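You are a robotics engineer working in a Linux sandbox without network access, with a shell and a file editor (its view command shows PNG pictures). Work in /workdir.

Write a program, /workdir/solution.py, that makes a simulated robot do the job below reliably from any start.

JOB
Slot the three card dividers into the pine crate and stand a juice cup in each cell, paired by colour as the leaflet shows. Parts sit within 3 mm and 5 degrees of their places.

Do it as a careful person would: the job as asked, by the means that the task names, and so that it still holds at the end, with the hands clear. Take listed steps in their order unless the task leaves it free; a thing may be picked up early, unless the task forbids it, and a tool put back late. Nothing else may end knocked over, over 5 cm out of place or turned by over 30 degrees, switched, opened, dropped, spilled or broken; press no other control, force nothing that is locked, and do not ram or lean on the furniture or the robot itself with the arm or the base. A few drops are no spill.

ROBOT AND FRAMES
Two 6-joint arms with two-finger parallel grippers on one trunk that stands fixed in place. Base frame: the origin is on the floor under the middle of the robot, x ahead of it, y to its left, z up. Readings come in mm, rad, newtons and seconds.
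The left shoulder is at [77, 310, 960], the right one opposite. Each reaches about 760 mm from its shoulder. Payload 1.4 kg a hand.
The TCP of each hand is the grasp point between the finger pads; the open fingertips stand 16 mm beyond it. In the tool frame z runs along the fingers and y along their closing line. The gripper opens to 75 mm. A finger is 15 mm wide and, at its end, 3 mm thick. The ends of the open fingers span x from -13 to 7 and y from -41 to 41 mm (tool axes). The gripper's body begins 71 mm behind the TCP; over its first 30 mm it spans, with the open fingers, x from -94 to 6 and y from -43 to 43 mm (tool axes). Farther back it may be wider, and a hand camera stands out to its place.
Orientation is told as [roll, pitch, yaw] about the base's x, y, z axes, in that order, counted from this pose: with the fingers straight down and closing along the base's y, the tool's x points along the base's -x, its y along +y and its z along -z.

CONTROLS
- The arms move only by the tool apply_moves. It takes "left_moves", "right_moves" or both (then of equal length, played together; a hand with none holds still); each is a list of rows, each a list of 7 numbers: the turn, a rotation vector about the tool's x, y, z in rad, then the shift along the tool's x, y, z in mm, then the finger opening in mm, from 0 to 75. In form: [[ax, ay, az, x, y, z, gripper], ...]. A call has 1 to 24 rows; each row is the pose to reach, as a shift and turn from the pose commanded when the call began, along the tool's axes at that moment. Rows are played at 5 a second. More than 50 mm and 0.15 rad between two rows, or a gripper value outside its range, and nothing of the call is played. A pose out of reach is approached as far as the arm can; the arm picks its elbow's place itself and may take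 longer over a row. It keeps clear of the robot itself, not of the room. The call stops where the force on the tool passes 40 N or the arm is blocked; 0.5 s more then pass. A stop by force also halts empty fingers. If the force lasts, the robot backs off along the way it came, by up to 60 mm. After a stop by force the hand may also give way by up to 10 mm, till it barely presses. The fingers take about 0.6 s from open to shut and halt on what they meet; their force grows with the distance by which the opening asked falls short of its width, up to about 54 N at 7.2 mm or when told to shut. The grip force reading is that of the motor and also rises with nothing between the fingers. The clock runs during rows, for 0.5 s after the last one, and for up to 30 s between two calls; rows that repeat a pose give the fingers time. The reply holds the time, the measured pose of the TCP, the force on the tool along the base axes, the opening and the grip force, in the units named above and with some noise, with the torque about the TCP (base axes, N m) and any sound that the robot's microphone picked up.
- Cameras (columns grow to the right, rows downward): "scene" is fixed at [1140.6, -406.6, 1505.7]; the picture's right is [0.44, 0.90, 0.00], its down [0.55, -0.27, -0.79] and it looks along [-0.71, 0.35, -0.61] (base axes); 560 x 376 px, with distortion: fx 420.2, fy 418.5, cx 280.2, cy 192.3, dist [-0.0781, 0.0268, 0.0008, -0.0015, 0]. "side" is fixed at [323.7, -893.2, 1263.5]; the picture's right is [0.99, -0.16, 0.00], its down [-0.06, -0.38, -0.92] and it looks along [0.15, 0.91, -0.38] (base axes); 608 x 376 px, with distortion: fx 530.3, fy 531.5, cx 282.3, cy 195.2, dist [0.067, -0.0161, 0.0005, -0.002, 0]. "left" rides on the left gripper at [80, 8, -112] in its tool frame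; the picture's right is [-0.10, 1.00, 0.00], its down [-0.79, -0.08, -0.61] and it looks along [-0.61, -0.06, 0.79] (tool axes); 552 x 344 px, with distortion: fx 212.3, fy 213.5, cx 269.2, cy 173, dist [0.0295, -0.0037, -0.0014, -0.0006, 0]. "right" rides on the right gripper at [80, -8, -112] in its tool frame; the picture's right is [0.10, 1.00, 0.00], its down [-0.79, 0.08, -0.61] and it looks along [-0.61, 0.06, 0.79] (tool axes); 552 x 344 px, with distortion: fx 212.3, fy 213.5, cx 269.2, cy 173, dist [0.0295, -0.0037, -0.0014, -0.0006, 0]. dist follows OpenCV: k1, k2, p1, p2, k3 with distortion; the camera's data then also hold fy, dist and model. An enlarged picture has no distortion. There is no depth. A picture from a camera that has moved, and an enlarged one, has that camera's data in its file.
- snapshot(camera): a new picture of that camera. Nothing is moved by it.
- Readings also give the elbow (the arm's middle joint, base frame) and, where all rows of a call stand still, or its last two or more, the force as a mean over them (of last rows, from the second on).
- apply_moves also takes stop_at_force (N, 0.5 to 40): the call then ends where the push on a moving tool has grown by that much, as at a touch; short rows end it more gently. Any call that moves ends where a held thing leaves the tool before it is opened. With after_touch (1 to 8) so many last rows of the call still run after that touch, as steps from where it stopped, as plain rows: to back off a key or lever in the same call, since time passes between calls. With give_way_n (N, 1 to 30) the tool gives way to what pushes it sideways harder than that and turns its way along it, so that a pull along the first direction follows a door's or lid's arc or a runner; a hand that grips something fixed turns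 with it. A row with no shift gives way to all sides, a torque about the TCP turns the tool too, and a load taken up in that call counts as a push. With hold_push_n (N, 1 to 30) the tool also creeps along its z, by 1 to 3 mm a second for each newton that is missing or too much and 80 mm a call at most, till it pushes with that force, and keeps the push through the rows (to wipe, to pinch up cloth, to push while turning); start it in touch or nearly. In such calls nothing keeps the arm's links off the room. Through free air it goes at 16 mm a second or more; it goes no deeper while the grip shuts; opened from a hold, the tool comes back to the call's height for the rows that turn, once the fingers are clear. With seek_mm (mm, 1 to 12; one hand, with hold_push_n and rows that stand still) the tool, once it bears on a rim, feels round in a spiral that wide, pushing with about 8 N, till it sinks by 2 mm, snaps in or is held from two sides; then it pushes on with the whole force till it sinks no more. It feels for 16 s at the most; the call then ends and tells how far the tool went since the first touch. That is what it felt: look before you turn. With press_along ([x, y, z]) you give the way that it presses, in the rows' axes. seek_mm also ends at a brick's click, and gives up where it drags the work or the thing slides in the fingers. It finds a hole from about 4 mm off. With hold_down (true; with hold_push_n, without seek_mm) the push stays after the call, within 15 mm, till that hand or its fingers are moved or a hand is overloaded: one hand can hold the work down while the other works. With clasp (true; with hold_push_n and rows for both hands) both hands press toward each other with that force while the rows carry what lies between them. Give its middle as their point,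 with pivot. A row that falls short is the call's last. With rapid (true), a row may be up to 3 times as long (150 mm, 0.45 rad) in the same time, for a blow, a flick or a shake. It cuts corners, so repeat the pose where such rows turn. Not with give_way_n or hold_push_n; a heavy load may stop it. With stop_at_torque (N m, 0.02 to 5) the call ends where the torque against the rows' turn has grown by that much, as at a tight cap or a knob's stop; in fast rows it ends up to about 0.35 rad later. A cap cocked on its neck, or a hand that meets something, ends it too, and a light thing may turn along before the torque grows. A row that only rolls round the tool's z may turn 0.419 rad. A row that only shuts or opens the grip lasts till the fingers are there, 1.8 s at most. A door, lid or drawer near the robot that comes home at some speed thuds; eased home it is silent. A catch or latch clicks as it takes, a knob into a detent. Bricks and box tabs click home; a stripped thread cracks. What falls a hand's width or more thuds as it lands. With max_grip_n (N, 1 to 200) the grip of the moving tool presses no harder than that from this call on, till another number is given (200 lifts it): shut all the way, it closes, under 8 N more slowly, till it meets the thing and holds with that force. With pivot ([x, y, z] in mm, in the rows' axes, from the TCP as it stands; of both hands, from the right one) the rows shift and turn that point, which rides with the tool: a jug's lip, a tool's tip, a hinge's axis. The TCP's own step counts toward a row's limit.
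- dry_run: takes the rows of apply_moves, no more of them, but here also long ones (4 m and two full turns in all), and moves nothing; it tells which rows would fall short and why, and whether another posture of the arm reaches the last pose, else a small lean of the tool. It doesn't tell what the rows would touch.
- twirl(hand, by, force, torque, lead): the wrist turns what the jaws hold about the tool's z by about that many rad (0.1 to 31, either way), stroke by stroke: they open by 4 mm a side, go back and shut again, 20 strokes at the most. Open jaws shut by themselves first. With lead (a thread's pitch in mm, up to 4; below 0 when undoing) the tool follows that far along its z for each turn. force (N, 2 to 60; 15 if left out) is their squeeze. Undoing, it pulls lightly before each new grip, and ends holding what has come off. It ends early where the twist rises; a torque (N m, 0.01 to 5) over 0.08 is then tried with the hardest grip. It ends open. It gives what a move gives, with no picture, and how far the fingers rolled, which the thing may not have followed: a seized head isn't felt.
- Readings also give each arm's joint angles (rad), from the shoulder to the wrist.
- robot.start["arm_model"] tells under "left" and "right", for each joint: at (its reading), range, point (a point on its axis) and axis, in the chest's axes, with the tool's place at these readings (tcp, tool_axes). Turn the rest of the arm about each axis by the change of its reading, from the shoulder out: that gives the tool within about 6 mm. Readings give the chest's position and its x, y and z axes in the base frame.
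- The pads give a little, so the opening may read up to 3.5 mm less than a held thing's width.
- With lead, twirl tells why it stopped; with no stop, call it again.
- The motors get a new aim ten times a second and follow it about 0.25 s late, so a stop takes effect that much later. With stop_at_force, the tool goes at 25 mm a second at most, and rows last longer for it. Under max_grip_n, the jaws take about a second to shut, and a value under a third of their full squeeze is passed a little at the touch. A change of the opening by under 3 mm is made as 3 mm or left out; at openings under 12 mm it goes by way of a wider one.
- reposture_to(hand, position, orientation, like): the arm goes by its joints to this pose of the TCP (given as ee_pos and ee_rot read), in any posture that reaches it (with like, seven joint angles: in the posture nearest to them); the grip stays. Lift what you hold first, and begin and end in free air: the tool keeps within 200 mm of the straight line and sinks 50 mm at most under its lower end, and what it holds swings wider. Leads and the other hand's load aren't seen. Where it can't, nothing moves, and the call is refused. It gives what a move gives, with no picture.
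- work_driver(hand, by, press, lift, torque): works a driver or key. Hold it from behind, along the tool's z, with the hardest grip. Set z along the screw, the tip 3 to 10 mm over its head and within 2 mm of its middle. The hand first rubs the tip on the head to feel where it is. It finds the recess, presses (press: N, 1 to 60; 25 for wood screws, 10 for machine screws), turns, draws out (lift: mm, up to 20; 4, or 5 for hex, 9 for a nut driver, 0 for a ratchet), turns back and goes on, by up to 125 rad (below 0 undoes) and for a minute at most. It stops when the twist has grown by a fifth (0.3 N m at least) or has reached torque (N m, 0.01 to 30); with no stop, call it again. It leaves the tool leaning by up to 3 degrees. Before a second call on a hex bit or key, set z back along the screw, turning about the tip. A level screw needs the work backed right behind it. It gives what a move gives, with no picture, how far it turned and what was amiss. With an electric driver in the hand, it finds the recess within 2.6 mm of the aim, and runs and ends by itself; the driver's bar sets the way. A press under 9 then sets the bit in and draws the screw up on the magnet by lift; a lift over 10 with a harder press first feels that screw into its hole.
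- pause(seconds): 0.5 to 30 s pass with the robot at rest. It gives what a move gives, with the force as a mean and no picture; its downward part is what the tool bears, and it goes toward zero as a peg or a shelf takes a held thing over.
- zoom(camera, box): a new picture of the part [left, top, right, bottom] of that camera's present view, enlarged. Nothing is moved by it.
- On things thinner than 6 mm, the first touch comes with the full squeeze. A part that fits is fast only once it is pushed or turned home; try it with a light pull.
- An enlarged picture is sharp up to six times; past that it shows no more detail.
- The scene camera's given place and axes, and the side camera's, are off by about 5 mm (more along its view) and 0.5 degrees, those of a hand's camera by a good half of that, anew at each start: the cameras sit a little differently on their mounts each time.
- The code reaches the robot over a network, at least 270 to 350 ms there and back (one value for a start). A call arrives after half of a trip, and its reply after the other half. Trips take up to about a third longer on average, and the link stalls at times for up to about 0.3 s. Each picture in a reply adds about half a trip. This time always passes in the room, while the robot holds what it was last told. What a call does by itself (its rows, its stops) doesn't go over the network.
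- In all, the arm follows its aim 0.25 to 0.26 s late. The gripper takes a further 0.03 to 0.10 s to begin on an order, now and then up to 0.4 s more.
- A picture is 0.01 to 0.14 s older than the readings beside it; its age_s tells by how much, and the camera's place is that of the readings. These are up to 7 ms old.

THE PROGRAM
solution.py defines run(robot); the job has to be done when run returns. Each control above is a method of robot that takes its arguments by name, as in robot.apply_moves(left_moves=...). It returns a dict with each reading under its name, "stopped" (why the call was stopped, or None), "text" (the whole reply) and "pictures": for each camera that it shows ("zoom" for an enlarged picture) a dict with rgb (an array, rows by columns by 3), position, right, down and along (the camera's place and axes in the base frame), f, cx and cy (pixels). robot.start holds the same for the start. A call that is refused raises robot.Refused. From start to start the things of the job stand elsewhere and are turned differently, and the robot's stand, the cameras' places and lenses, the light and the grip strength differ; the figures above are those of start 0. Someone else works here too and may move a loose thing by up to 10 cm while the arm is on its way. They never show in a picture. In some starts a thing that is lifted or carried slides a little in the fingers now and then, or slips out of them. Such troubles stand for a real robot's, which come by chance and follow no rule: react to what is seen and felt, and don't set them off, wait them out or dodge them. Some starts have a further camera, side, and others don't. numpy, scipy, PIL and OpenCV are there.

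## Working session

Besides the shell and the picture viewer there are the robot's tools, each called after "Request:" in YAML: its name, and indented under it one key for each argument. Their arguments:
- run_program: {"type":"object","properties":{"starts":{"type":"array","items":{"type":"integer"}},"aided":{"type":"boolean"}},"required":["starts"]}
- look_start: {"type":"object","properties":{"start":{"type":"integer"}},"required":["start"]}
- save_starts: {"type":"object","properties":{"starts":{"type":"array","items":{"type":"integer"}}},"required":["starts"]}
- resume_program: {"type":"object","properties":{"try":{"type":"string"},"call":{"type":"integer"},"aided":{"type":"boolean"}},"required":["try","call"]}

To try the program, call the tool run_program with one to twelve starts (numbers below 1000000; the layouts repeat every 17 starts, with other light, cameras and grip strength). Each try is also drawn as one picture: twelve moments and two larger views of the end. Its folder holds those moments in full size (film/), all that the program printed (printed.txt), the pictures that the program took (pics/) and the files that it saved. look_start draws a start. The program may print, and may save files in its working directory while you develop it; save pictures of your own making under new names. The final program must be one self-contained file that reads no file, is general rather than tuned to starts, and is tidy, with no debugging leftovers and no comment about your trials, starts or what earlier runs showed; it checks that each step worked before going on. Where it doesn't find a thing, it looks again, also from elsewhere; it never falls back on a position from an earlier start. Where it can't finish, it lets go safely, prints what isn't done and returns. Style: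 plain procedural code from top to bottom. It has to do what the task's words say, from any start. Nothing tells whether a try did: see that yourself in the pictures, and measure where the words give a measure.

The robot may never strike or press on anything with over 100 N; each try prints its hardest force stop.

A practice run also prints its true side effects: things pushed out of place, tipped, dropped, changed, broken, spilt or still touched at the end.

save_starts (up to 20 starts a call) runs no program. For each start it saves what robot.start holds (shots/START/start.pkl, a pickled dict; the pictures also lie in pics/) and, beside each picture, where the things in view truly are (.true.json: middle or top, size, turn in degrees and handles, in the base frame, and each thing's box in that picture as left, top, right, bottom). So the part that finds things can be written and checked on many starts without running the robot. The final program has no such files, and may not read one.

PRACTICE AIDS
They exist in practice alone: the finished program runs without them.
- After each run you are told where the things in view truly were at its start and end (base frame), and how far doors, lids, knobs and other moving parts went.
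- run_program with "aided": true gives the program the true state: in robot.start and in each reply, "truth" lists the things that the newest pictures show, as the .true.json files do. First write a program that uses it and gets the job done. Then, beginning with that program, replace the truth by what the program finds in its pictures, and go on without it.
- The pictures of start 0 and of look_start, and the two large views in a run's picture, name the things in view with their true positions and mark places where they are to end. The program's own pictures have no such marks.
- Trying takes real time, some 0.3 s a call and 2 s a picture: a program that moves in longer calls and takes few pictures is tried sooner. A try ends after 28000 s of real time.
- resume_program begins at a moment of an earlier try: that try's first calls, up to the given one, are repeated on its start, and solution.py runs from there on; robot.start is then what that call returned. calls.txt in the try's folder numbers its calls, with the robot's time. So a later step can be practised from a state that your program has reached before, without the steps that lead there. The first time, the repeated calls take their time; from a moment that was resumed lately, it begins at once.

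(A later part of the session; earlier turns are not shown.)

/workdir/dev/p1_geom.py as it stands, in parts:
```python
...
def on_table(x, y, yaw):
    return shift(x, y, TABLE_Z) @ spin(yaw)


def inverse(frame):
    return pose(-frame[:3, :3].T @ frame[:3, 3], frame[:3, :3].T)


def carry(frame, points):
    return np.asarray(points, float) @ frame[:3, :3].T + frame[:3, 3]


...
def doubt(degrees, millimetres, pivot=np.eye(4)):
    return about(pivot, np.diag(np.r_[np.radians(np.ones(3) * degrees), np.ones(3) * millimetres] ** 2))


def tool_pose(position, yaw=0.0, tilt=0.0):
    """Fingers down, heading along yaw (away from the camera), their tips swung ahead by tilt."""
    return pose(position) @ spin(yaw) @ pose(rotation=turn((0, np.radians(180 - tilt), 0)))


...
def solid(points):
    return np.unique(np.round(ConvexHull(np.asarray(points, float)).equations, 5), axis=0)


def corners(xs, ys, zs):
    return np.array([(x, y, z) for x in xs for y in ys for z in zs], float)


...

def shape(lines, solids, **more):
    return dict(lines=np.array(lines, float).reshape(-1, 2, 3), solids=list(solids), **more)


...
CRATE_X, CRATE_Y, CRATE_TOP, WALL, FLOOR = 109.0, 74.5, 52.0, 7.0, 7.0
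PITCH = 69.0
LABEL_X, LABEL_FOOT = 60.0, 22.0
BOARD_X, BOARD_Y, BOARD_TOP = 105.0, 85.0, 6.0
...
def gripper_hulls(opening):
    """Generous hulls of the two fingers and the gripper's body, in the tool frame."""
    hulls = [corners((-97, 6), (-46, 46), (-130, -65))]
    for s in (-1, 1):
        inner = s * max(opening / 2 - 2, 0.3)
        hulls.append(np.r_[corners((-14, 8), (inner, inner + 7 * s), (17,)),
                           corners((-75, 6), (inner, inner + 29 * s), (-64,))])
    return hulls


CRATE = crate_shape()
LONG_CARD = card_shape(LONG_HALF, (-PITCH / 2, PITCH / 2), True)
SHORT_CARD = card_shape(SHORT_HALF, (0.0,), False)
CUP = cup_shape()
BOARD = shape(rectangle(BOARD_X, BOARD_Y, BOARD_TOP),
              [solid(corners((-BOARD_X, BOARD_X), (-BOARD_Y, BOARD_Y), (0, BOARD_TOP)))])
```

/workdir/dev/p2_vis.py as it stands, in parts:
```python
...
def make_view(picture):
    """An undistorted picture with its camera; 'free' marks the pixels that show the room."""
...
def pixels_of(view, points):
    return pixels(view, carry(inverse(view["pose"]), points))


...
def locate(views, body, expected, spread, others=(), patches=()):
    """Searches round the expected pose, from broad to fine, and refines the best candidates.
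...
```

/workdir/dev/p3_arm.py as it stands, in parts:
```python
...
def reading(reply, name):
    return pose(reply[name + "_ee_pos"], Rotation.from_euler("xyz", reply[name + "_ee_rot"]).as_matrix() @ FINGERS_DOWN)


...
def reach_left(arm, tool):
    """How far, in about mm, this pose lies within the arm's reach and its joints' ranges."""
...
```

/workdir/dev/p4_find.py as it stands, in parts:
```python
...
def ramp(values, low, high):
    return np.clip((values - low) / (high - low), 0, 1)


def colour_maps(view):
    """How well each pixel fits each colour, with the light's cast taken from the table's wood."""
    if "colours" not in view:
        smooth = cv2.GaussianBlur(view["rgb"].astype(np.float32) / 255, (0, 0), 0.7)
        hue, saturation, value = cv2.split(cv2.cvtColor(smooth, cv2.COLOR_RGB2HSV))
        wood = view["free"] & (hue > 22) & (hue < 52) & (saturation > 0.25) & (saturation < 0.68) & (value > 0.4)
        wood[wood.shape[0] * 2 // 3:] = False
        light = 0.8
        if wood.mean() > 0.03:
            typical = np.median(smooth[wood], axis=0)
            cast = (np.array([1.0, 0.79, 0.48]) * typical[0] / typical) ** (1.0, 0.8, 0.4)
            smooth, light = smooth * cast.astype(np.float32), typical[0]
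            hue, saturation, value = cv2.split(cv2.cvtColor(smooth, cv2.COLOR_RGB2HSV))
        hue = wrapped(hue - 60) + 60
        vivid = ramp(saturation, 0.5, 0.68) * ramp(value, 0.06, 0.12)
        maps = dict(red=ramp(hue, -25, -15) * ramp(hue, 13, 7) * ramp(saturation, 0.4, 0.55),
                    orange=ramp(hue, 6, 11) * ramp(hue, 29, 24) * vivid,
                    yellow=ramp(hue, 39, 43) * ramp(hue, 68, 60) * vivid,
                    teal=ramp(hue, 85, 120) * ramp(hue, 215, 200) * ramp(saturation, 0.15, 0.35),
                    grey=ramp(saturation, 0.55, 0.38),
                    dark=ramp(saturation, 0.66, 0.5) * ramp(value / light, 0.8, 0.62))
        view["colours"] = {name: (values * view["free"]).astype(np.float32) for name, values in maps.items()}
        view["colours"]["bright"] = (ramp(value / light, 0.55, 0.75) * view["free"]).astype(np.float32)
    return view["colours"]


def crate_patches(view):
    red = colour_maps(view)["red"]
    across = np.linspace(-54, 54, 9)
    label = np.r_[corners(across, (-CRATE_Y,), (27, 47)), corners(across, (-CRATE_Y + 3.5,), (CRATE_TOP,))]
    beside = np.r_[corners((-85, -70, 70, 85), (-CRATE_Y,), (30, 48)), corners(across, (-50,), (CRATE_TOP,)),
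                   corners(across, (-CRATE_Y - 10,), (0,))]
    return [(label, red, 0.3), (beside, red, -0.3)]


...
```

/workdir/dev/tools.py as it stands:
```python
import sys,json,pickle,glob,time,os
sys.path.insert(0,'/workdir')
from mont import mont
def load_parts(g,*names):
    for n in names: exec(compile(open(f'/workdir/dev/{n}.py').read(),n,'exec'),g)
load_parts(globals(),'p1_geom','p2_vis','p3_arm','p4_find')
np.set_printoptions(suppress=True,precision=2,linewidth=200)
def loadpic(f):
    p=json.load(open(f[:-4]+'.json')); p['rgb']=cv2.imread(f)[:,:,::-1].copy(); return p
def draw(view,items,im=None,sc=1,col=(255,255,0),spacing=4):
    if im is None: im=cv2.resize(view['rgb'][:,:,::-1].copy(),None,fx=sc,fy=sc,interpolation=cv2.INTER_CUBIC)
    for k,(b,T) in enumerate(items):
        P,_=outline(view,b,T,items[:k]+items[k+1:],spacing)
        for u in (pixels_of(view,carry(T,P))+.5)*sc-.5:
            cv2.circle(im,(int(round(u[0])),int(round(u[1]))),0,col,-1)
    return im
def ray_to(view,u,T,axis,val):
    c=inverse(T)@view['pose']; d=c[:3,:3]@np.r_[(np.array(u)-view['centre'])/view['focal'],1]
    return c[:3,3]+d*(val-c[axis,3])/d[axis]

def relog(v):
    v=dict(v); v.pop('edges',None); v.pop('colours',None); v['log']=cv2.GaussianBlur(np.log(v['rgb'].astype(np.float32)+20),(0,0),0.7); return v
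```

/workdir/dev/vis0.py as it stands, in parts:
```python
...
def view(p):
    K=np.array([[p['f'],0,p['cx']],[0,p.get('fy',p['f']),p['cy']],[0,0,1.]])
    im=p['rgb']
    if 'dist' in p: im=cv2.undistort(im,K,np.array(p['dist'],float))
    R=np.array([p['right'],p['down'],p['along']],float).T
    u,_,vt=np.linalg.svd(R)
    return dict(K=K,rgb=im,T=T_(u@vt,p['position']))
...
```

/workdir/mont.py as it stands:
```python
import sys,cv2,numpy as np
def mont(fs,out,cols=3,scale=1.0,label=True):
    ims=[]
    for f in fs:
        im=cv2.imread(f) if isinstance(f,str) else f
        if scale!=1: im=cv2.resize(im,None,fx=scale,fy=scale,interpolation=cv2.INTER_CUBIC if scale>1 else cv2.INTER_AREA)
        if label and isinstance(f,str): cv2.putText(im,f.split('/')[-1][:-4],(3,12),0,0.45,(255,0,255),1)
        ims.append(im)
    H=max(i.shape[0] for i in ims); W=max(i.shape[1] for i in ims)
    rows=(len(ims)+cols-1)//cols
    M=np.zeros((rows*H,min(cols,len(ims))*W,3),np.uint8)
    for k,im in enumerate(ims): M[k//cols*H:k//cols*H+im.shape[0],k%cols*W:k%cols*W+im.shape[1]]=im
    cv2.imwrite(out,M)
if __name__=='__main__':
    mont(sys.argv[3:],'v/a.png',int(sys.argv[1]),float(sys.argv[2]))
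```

View /workdir/v/a.png

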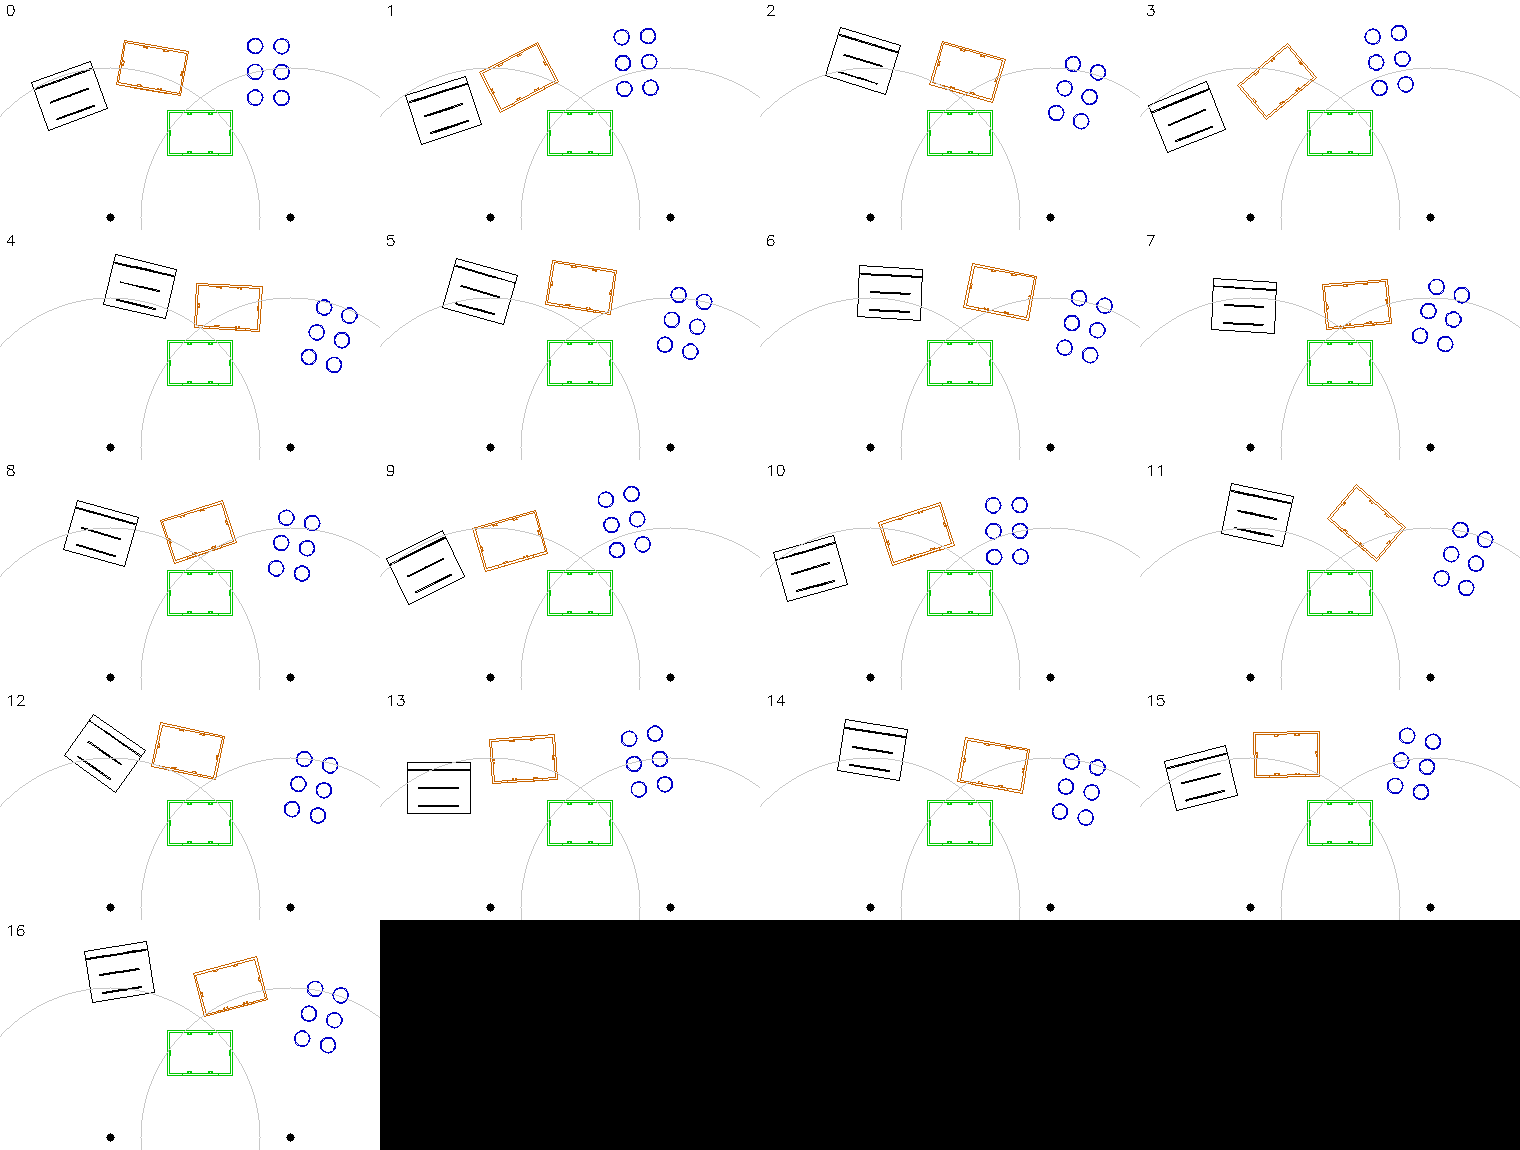

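```bash
cd /workdir && for s in 0 1 2 3 4 5; do grep -h "left" runs/006_start$s/printed.txt | head -1; done; cat > dev/cal3.py <<'E'
from tools import *
out=[]
for s in (0,1,3):
    d=pickle.load(open(f'runs/006_start{s}/views.pkl','rb')); tr=d['truth']
    c=[t for t in tr if t['name']=='pine cup crate'][0]
    v=relog(d['Lz']); T=on_table(*c['centre'][:2],c['yaw'])
    f=locate([v],CRATE,T,doubt(3,10,inverse(T)@v['pose']),(),crate_patches(v)); print(s,f['match'],f['colour'],f['count'])
    # rectified label wall
    X,Z=np.meshgrid(np.arange(-115,115,.4),np.arange(60,-5,-.4))
    u=pixels_of(v,carry(f['pose'],np.stack([X,np.full_like(X,-CRATE_Y),Z],-1))).astype(np.float32)
    im=cv2.remap(v['rgb'][:,:,::-1].copy(),u[...,0],u[...,1],cv2.INTER_CUBIC)
    for z in range(0,60,10): cv2.line(im,(0,int((60-z)/.4)),(15,int((60-z)/.4)),(255,255,0))
    r=cv2.remap(colour_maps(v)['red'],u[...,0],u[...,1],cv2.INTER_LINEAR)
    out+= [im,cv2.cvtColor((r*255).astype(np.uint8),cv2.COLOR_GRAY2BGR)]
    print([ (z,round(float(r[int((60-z)/.4),160:420].mean()),2)) for z in range(10,56,3)])
mont(out,'v/a.png',2)
E
python3 dev/cal3.py; ls runs/004_start0/pics runs/005_start15/pics runs/005_start15/film | head -80 | tr '\n' ' '
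```

```text
[('left', [0.01, 0.01, 0.01, 1.24, -0.56, -0.78]), ('right', [0.01, 0.0, 0.01, 1.26, 0.6, -1.91])]
[('left', [0.01, 0.01, 0.0, 1.93, 0.05, 0.04]), ('right', [0.0, -0.01, -0.0, -0.57, -1.1, -1.45])]
[('left', [0.01, 0.01, 0.0, 0.59, 0.33, -0.27]), ('right', [0.0, 0.01, 0.01, 2.95, 0.95, -0.78])]
[('left', [0.01, 0.01, 0.01, 2.74, -1.2, 0.64]), ('right', [0.0, -0.01, -0.01, -0.58, -0.92, -1.65])]
[('left', [0.01, 0.01, 0.01, 1.74, -0.85, -1.33]), ('right', [0.0, 0.01, 0.01, 3.77, 0.92, -2.23])]
[('left', [0.0, 0.01, 0.01, 2.96, -0.36, -0.86]), ('right', [0.01, 0.01, 0.01, 2.26, 0.68, -0.54])]
0 0.6551023680290435 0.178186297416687 150
[(10, 0.0), (13, 0.0), (16, 0.05), (19, 0.26), (22, 0.13), (25, 0.05), (28, 0.04), (31, 0.04), (34, 0.05), (37, 0.07), (40, 0.15), (43, 0.38), (46, 0.55), (49, 0.9), (52, 1.0), (55, 0.97)]
1 0.731690518287065 0.162336528301239 154
[(10, 0.0), (13, 0.0), (16, 0.01), (19, 0.03), (22, 0.03), (25, 0.02), (28, 0.02), (31, 0.02), (34, 0.02), (37, 0.03), (40, 0.08), (43, 0.29), (46, 0.54), (49, 0.81), (52, 0.95), (55, 0.99)]
3 0.5858511506282671 0.14330220222473145 175
[(10, 0.0), (13, 0.0), (16, 0.0), (19, 0.0), (22, 0.0), (25, 0.0), (28, 0.0), (31, 0.0), (34, 0.0), (37, 0.0), (40, 0.01), (43, 0.14), (46, 0.4), (49, 0.7), (52, 0.9), (55, 0.98)]
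runs/004_start0/pics: 000_left.json 000_left.png 000_right.json 000_right.png 000_scene.json 000_scene.png 000_side.json 000_side.png 004_left.json 004_left.png 008_left.json 008_left.png 014_scene.json 014_scene.png 019_left.json 019_left.png 021_left.json 021_left.png 024_left.json 024_left.png 030_left.json 030_left.png 031_scene.json 031_scene.png  runs/005_start15/film: 00_0s.png 01_6s.png 02_6s.png 03_13s.png 04_13s.png 05_18s.png 06_18s.png 07_24s.png 08_24s.png 09_31s.png 10_31s.png 11_33s.png  runs/005_start15/pics: 000_left.json 000_left.png 000_right.json 000_right.png 000_scene.json 000_scene.png 000_side.json 000_side.png 004_left.json 004_left.png 005_zoom.json 005_zoom.png 006_zoom.json 006_zoom.png 007_zoom.json 007_zoom.png 010_left.json 010_left.png 011_zoom.json 011_zoom.png 012_zoom.json 012_zoom.png 013_zoom.json 013_zoom.png 015_left.json 015_left.png 016_zoom.json 016_zoom.png 018_zoom.json 018_zoom.png 019_zoom.json 019_zoom.png 023_left.json 023_left.png 024_zoom.json 024_zoom.png 025_zoom.json 025_zoom.png 026_zoom.json 
```

View /workdir/v/a.png

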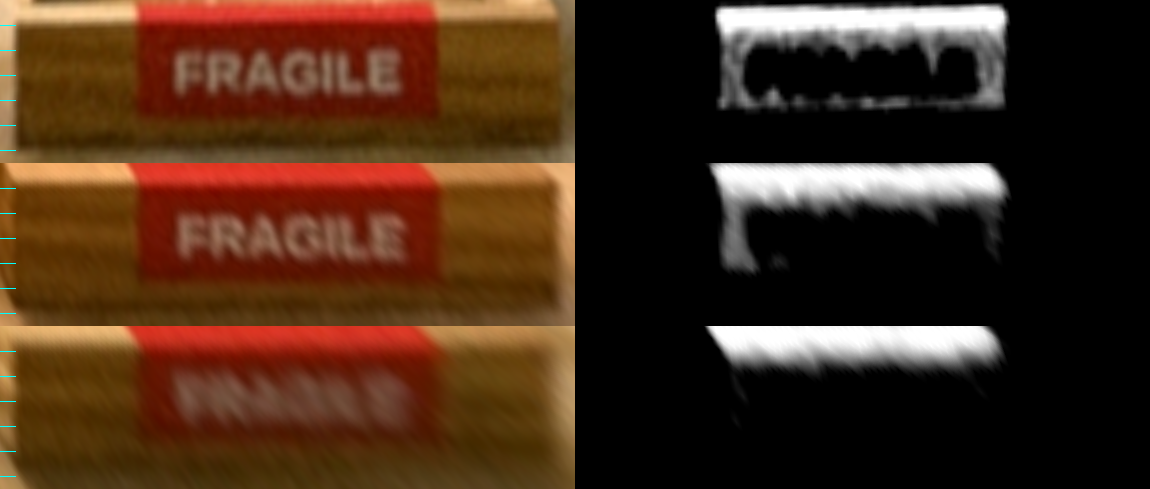

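```bash
cd /workdir && python3 - <<'E'
import re
p=open('dev/p1_geom.py').read()
p=p.replace("LABEL_X, LABEL_FOOT = 60.0, 22.0","LABEL_X, LABEL_FOOT = 60.0, 13.0")
p=p.replace('''def shape(lines, solids, **more):
    return dict(lines=np.array(lines, float).reshape(-1, 2, 3), solids=list(solids), **more)
''','''def dotted(lines, spacing=8.0):
    dots = [np.linspace(a, b, int(np.linalg.norm(b - a) / spacing) + 1, endpoint=False) for a, b in lines]
    return np.concatenate([np.zeros((0, 3)), *dots])


def shape(lines, solids, **more):
    """Edges that show in pictures, dots along them, and convex solids that hide what is behind."""
    lines = np.array(lines, float).reshape(-1, 2, 3)
    return dict(lines=lines, dots=dotted(lines), solids=list(solids), **more)


def screen(body):
    """The body as a mere hindrance to the view."""
    return shape([], body["solids"])
''')
p=p.replace('''    return hulls


CRATE =''','''    return hulls


def gripper_shape(opening):
    """The whole hand, with its wrist, its camera and the camera's bracket."""
    wrist = corners((-85, 5), (-42, 42), (-260, -130))
    camera = np.r_[corners((62, 104), (-30, 30), (-140, -94)), corners((0,), (-22, 22), (-135, -95))]
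    return shape([], [solid(hull) for hull in gripper_hulls(opening) + [wrist, camera]])


CRATE =''')
open('dev/p1_geom.py','w').write(p)
p=open('dev/p4_find.py').read()
p=p.replace("red=ramp(hue, -25, -15) * ramp(hue, 13, 7) * ramp(saturation, 0.4, 0.55)","red=ramp(hue, -25, -15) * ramp(hue, 26, 16) * ramp(saturation, 0.4, 0.55)")
p=p.replace("corners(across, (-CRATE_Y,), (27, 47))","corners(across, (-CRATE_Y,), (19, 46))")
open('dev/p4_find.py','w').write(p)
E
cd dev && python3 - <<'E'
import os; os.chdir('/workdir'); import sys; sys.path.insert(0,'dev')
exec(open('dev/t_find.py').read())
E
python3 /workdir/mont.py 2 1 /workdir/runs/004_start0/pics/014_scene.png 2>/dev/null; cd /workdir; python3 - <<'E'
import sys; sys.path.insert(0,'dev')
from tools import *
out=[]
for s in (1,3,5,9):
  for cam in ('side',):
    d=pickle.load(open(f'shots/{s}/start.pkl','rb')); v=make_view(d['pictures'][cam])
    for n in ('right',):
        T=reading(d,n); g=gripper_shape(75)
        u=pixels_of(v,T[:3,3]+[0,0,90]); 
        im=cv2.resize(v['rgb'][:,:,::-1].copy(),None,fx=2,fy=2,interpolation=cv2.INTER_CUBIC)
        for h in gripper_hulls(75)+[corners((-85, 5), (-42, 42), (-260, -130)),np.r_[corners((62, 104), (-30, 30), (-140, -94)), corners((0,), (-22, 22), (-135, -95))]]:
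            cv2.polylines(im,[cv2.convexHull((pixels_of(v,carry(T,h))*2).astype(np.int32))],True,(0,255,0))
        x,y=(u*2).astype(int); im=cv2.copyMakeBorder(im,300,300,300,300,cv2.BORDER_CONSTANT); out.append(im[y+100:y+520,x+110:x+490])
mont(out,'v/a.png',4)
E
```

```text
0: | [  2.  -7. -11.] 0 l1 0.58/0.30 0.31/0.15 0.27/0.16 | [  4.  10. -18.] 2 l1 0.52/0.23 0.34/0.11 0.27/0.17 | [ 2. -4. -7.] -1 l2 0.64/0.30 0.40/0.26 0.31/0.25  1.5s
     right t12:0.00/0.00 t12:0.00/0.00 o9:0.47/0.35 y6:0.00/0.00 y5:0.00/0.00 o12:0.00/0.00 t54:0.19/0.19 t54:0.04/0.21 o349:0.00/0.00 t374:0.25/0.18 o50:0.00/0.00 o49:0.00/0.00 0.7s
     Rz o7:0.63/0.38 t9:0.61/0.37 t13:0.53/0.38 o14:0.70/0.31 y14:0.69/0.30 y17:0.63/0.28 o56:0.20/0.20 t381:0.34/0.20 o346:0.39/0.18 t38:0.22/0.21 t52:0.24/0.14 o52:0.40/0.17 1.1s
1: | [ 1.  1. -4.] -0 l4 0.68/0.29 0.37/0.17 0.33/0.15 | [ -5.   5. -11.] 1 l2 0.57/0.30 0.40/0.21 0.23/0.15 | [9. 3. 4.] 0 l2 0.68/0.29 0.38/0.26 0.28/0.24  1.4s
     right o6:0.54/0.30 t16:0.00/0.00 t13:0.38/0.26 y25:0.00/0.00 o23:0.00/0.00 y17:0.00/0.00 o339:0.00/0.00 o284:0.00/0.00 t348:0.00/0.00 t54:0.03/0.20 o271:0.00/0.00 o383:0.00/0.00 0.6s
     Rz t14:0.54/0.31 t22:0.64/0.32 o7:0.52/0.33 y22:0.62/0.30 o27:0.58/0.26 y22:0.60/0.26 t372:0.34/0.18 o253:0.37/0.19 t60:0.21/0.18 t409:0.25/0.17 t335:0.25/0.14 t148:0.38/0.13 1.1s
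2: | [-20.  -4. -13.] -10 l1 0.56/0.27 0.45/0.22 0.41/0.11 | [10.  5. -4.] -2 l3 0.60/0.28 0.33/0.16 0.28/0.17 | [  1. -17.  -0.] -7 l2 0.71/0.34 0.45/0.24 0.43/0.22  1.4s
     right t17:0.50/0.31 t14:0.75/0.33 o14:0.66/0.31 y10:0.44/0.30 y9:0.53/0.29 t331:0.00/0.00 o260:0.00/0.00 o36:0.34/0.16 o377:0.00/0.00 o271:0.00/0.00 t45:0.20/0.21 o301:0.00/0.00 0.8s
     Rz t11:0.57/0.37 t15:0.55/0.36 o7:0.60/0.36 y11:0.59/0.31 y7:0.60/0.33 t335:0.30/0.22 o255:0.47/0.22 o378:0.48/0.22 o293:0.42/0.15 y297:0.37/0.18 t60:0.19/0.19 t38:0.32/0.16 1.1s
3: | [ 2. -6. -4.] -2 l2 0.49/0.26 0.35/0.12 0.23/0.14 | [-13.   6.  -6.] 3 l2 0.58/0.30 0.35/0.16 0.31/0.13 | [70. 23.  7.] -1 l1 0.37/0.20 0.27/0.29 0.31/0.18  1.4s
     right t14:0.00/0.00 t20:0.40/0.31 o3:0.54/0.30 y19:0.00/0.00 o23:0.00/0.00 y26:0.00/0.00 t339:0.00/0.00 o332:0.00/0.00 o274:0.00/0.00 o257:0.00/0.00 t383:0.00/0.00 t313:0.00/0.00 0.5s
     Rz t14:0.60/0.34 t24:0.65/0.33 o11:0.62/0.32 y10:0.63/0.28 o23:0.64/0.29 y12:0.63/0.28 t386:0.34/0.22 t74:0.28/0.15 t421:0.28/0.17 t343:0.41/0.11 t59:0.37/0.09 t343:0.27/0.12 1.1s
4: | [ 5. -4. -5.] -0 l2 0.59/0.30 0.34/0.21 0.31/0.13 | [-0. -6. -7.] 1 l4 0.66/0.30 0.32/0.14 0.32/0.13 | [-2.  8. -9.] -2 l0 0.68/0.27 0.44/0.17 0.34/0.19  1.4s
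     right t16:0.46/0.31 t19:0.57/0.31 o20:0.54/0.28 y20:0.52/0.26 o18:0.65/0.27 y19:0.74/0.25 t272:0.00/0.00 o280:0.00/0.00 t251:0.00/0.00 o213:0.00/0.00 o206:0.00/0.00 o225:0.29/0.18 0.8s
     Rz t10:0.62/0.33 t7:0.68/0.33 y29:0.59/0.33 y10:0.69/0.29 o12:0.55/0.30 o11:0.68/0.29 t274:0.29/0.19 t263:0.76/0.18 t366:0.58/0.19 o221:0.59/0.21 o304:0.60/0.18 o314:0.30/0.20 1.3s
5: | [  0.  32. -15.] -1 l5 0.51/0.28 0.41/0.23 0.39/0.18 | [  3.  -1. -10.] -1 l1 0.63/0.30 0.31/0.14 0.26/0.17 | [-16.  17. -20.] 3 l4 0.61/0.32 0.40/0.20 0.41/0.17  1.4s
     right t15:0.49/0.31 t4:0.92/0.28 y12:0.72/0.28 y15:0.45/0.28 o6:0.66/0.26 o287:0.00/0.00 o455:0.00/0.00 o295:0.28/0.16 t53:0.20/0.17 o250:0.19/0.17 t387:0.00/0.00 o57:0.28/0.08 1.0s
     Rz t14:0.59/0.34 y8:0.64/0.33 t7:0.64/0.28 y7:0.55/0.32 o2:0.69/0.29 o286:0.42/0.20 o455:0.17/0.18 t389:0.41/0.15 t53:0.23/0.17 o293:0.27/0.13 t157:0.39/0.12 o52:0.29/0.08 1.2s
6: | [22.  7. -4.] 2 l2 0.61/0.30 0.31/0.18 0.24/0.13 | [  9. -15. -11.] -3 l1 0.68/0.30 0.32/0.11 0.25/0.13 | [ 2. 11. -6.] 2 l2 0.67/0.31 0.25/0.24 0.22/0.21  1.5s
     right t13:0.64/0.30 y13:0.57/0.28 y27:0.72/0.27 t13:0.63/0.23 o11:0.67/0.27 o19:0.00/0.00 y386:0.00/0.00 o337:0.00/0.00 t44:0.26/0.16 o235:0.39/0.18 o340:0.00/0.00 y314:0.00/0.00 0.8s
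     Rz t11:0.62/0.30 y11:0.72/0.30 y12:0.63/0.30 o13:0.66/0.28 o5:0.71/0.26 t10:0.60/0.23 y386:0.39/0.18 o318:0.54/0.22 o335:0.38/0.21 t45:0.19/0.17 t428:0.07/0.16 y328:0.35/0.16 1.1s
7: | [-10.  -2.  -1.] -1 l3 0.63/0.30 0.39/0.16 0.28/0.14 | [ 8. -7.  0.] -2 l1 0.63/0.30 0.37/0.13 0.29/0.13 | [-6.  3. -8.] -2 l2 0.72/0.29 0.41/0.18 0.37/0.19  1.5s
     right t8:0.67/0.28 t10:0.09/0.24 y10:0.00/0.00 y10:0.00/0.00 o3:0.55/0.20 o282:0.00/0.00 t34:0.25/0.16 o164:0.42/0.18 o212:0.23/0.18 t288:0.29/0.15 y259:0.00/0.00 t299:0.37/0.13 0.8s
     Rz t12:0.62/0.30 y6:0.62/0.29 t3:0.58/0.29 y12:0.62/0.26 o5:0.68/0.25 o285:0.41/0.20 o191:0.26/0.16 o327:0.52/0.16 t34:0.30/0.13 y265:0.32/0.16 t397:0.28/0.15 o200:0.45/0.14 1.2s
```

View /workdir/v/a.png

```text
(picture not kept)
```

```bash
cd /workdir && ls dev && grep -n "LABEL_FOOT =\|def gripper_shape\|def screen\|def dotted" dev/p1_geom.py && cat > dev/t_reach.py <<'E'
from tools import *
L=dict(side=1);R=dict(side=-1)
print('cup far', [(t,[round(reach_left(R,tool_pose((60+d,-300,z),0,t))) for d in (450,520,570,622,660) for z in (829,935)]) for t in (15,25,35,45,55)])
for t in (15,25,35,45,55):
  print('cup place',t,[round(min(reach_left(R,tool_pose((340+a,b,z),45,t)) for z in (830,935))) for a in (34.5,-34.5) for b in (69,0,-69)])
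for t in (5,15,25): print('cards',t,[round(min(reach_left(L,tool_pose((x,y,z),h,t)) for z in (800,890))) for x,y,h in ((340,0,-90),(340,0,90),(302,34,0),(302,-34,0))])
for h in (45,65,80):
  for t in (15,25,35): print('obs',h,t,[round(reach_left(R,tool_pose((340-d*np.cos(np.radians(h)),-d*np.sin(np.radians(h)),z),h,t))) for d in (190,230) for z in (930,970,1010)])
print('survey',[round(reach_left(L,tool_pose((265,290,1055),0,t))) for t in (10,15,22,30)])
E
python3 dev/t_reach.py
```

```text
base0.py
cal.py
cal2.py
cal3.py
e1.py
e2.py
e3.py
e4.py
lay.py
p1_geom.py
p2_vis.py
p3_arm.py
p4_find.py
t_find.py
tools.py
tv.py
vis0.py
121:def dotted(lines, spacing=8.0):
132:def screen(body):
146:LABEL_X, LABEL_FOOT = 60.0, 13.0
216:def gripper_shape(opening):
cup far [(15, [79, 39, 11, -24, -38, -70, -89, -118, -126, -154]), (25, [121, 79, 53, 17, 4, -28, -47, -76, -84, -112]), (35, [163, 121, 96, 60, 47, 14, -4, -34, -42, -69]), (45, [181, 164, 136, 102, 87, 57, 36, 8, -2, -27]), (55, [148, 148, 173, 143, 123, 97, 71, 49, 34, 13])]
cup place 15 [8, 53, 91, 45, 93, 135]
cup place 25 [49, 93, 129, 84, 132, 145]
cup place 35 [91, 134, 160, 125, 156, 105]
cup place 45 [133, 166, 123, 167, 120, 68]
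cup place 55 [175, 133, 91, 145, 87, 36]
cards 5 [61, -120, 109, 62]
cards 15 [90, -141, 134, 85]
cards 25 [119, -164, 160, 108]
obs 45 15 [71, 71, 71, 31, 31, 31]
obs 45 25 [29, 29, 29, -11, -11, -11]
obs 45 35 [-11, -11, -11, -51, -51, -51]
obs 65 15 [90, 90, 64, 59, 59, 50]
obs 65 25 [56, 56, 56, 28, 28, 28]
obs 65 35 [26, 26, 26, 3, 3, 3]
obs 80 15 [130, 94, 46, 112, 83, 36]
obs 80 25 [109, 109, 70, 97, 97, 49]
obs 80 35 [93, 93, 91, 88, 88, 58]
survey [-6, 15, 26, -7]
```

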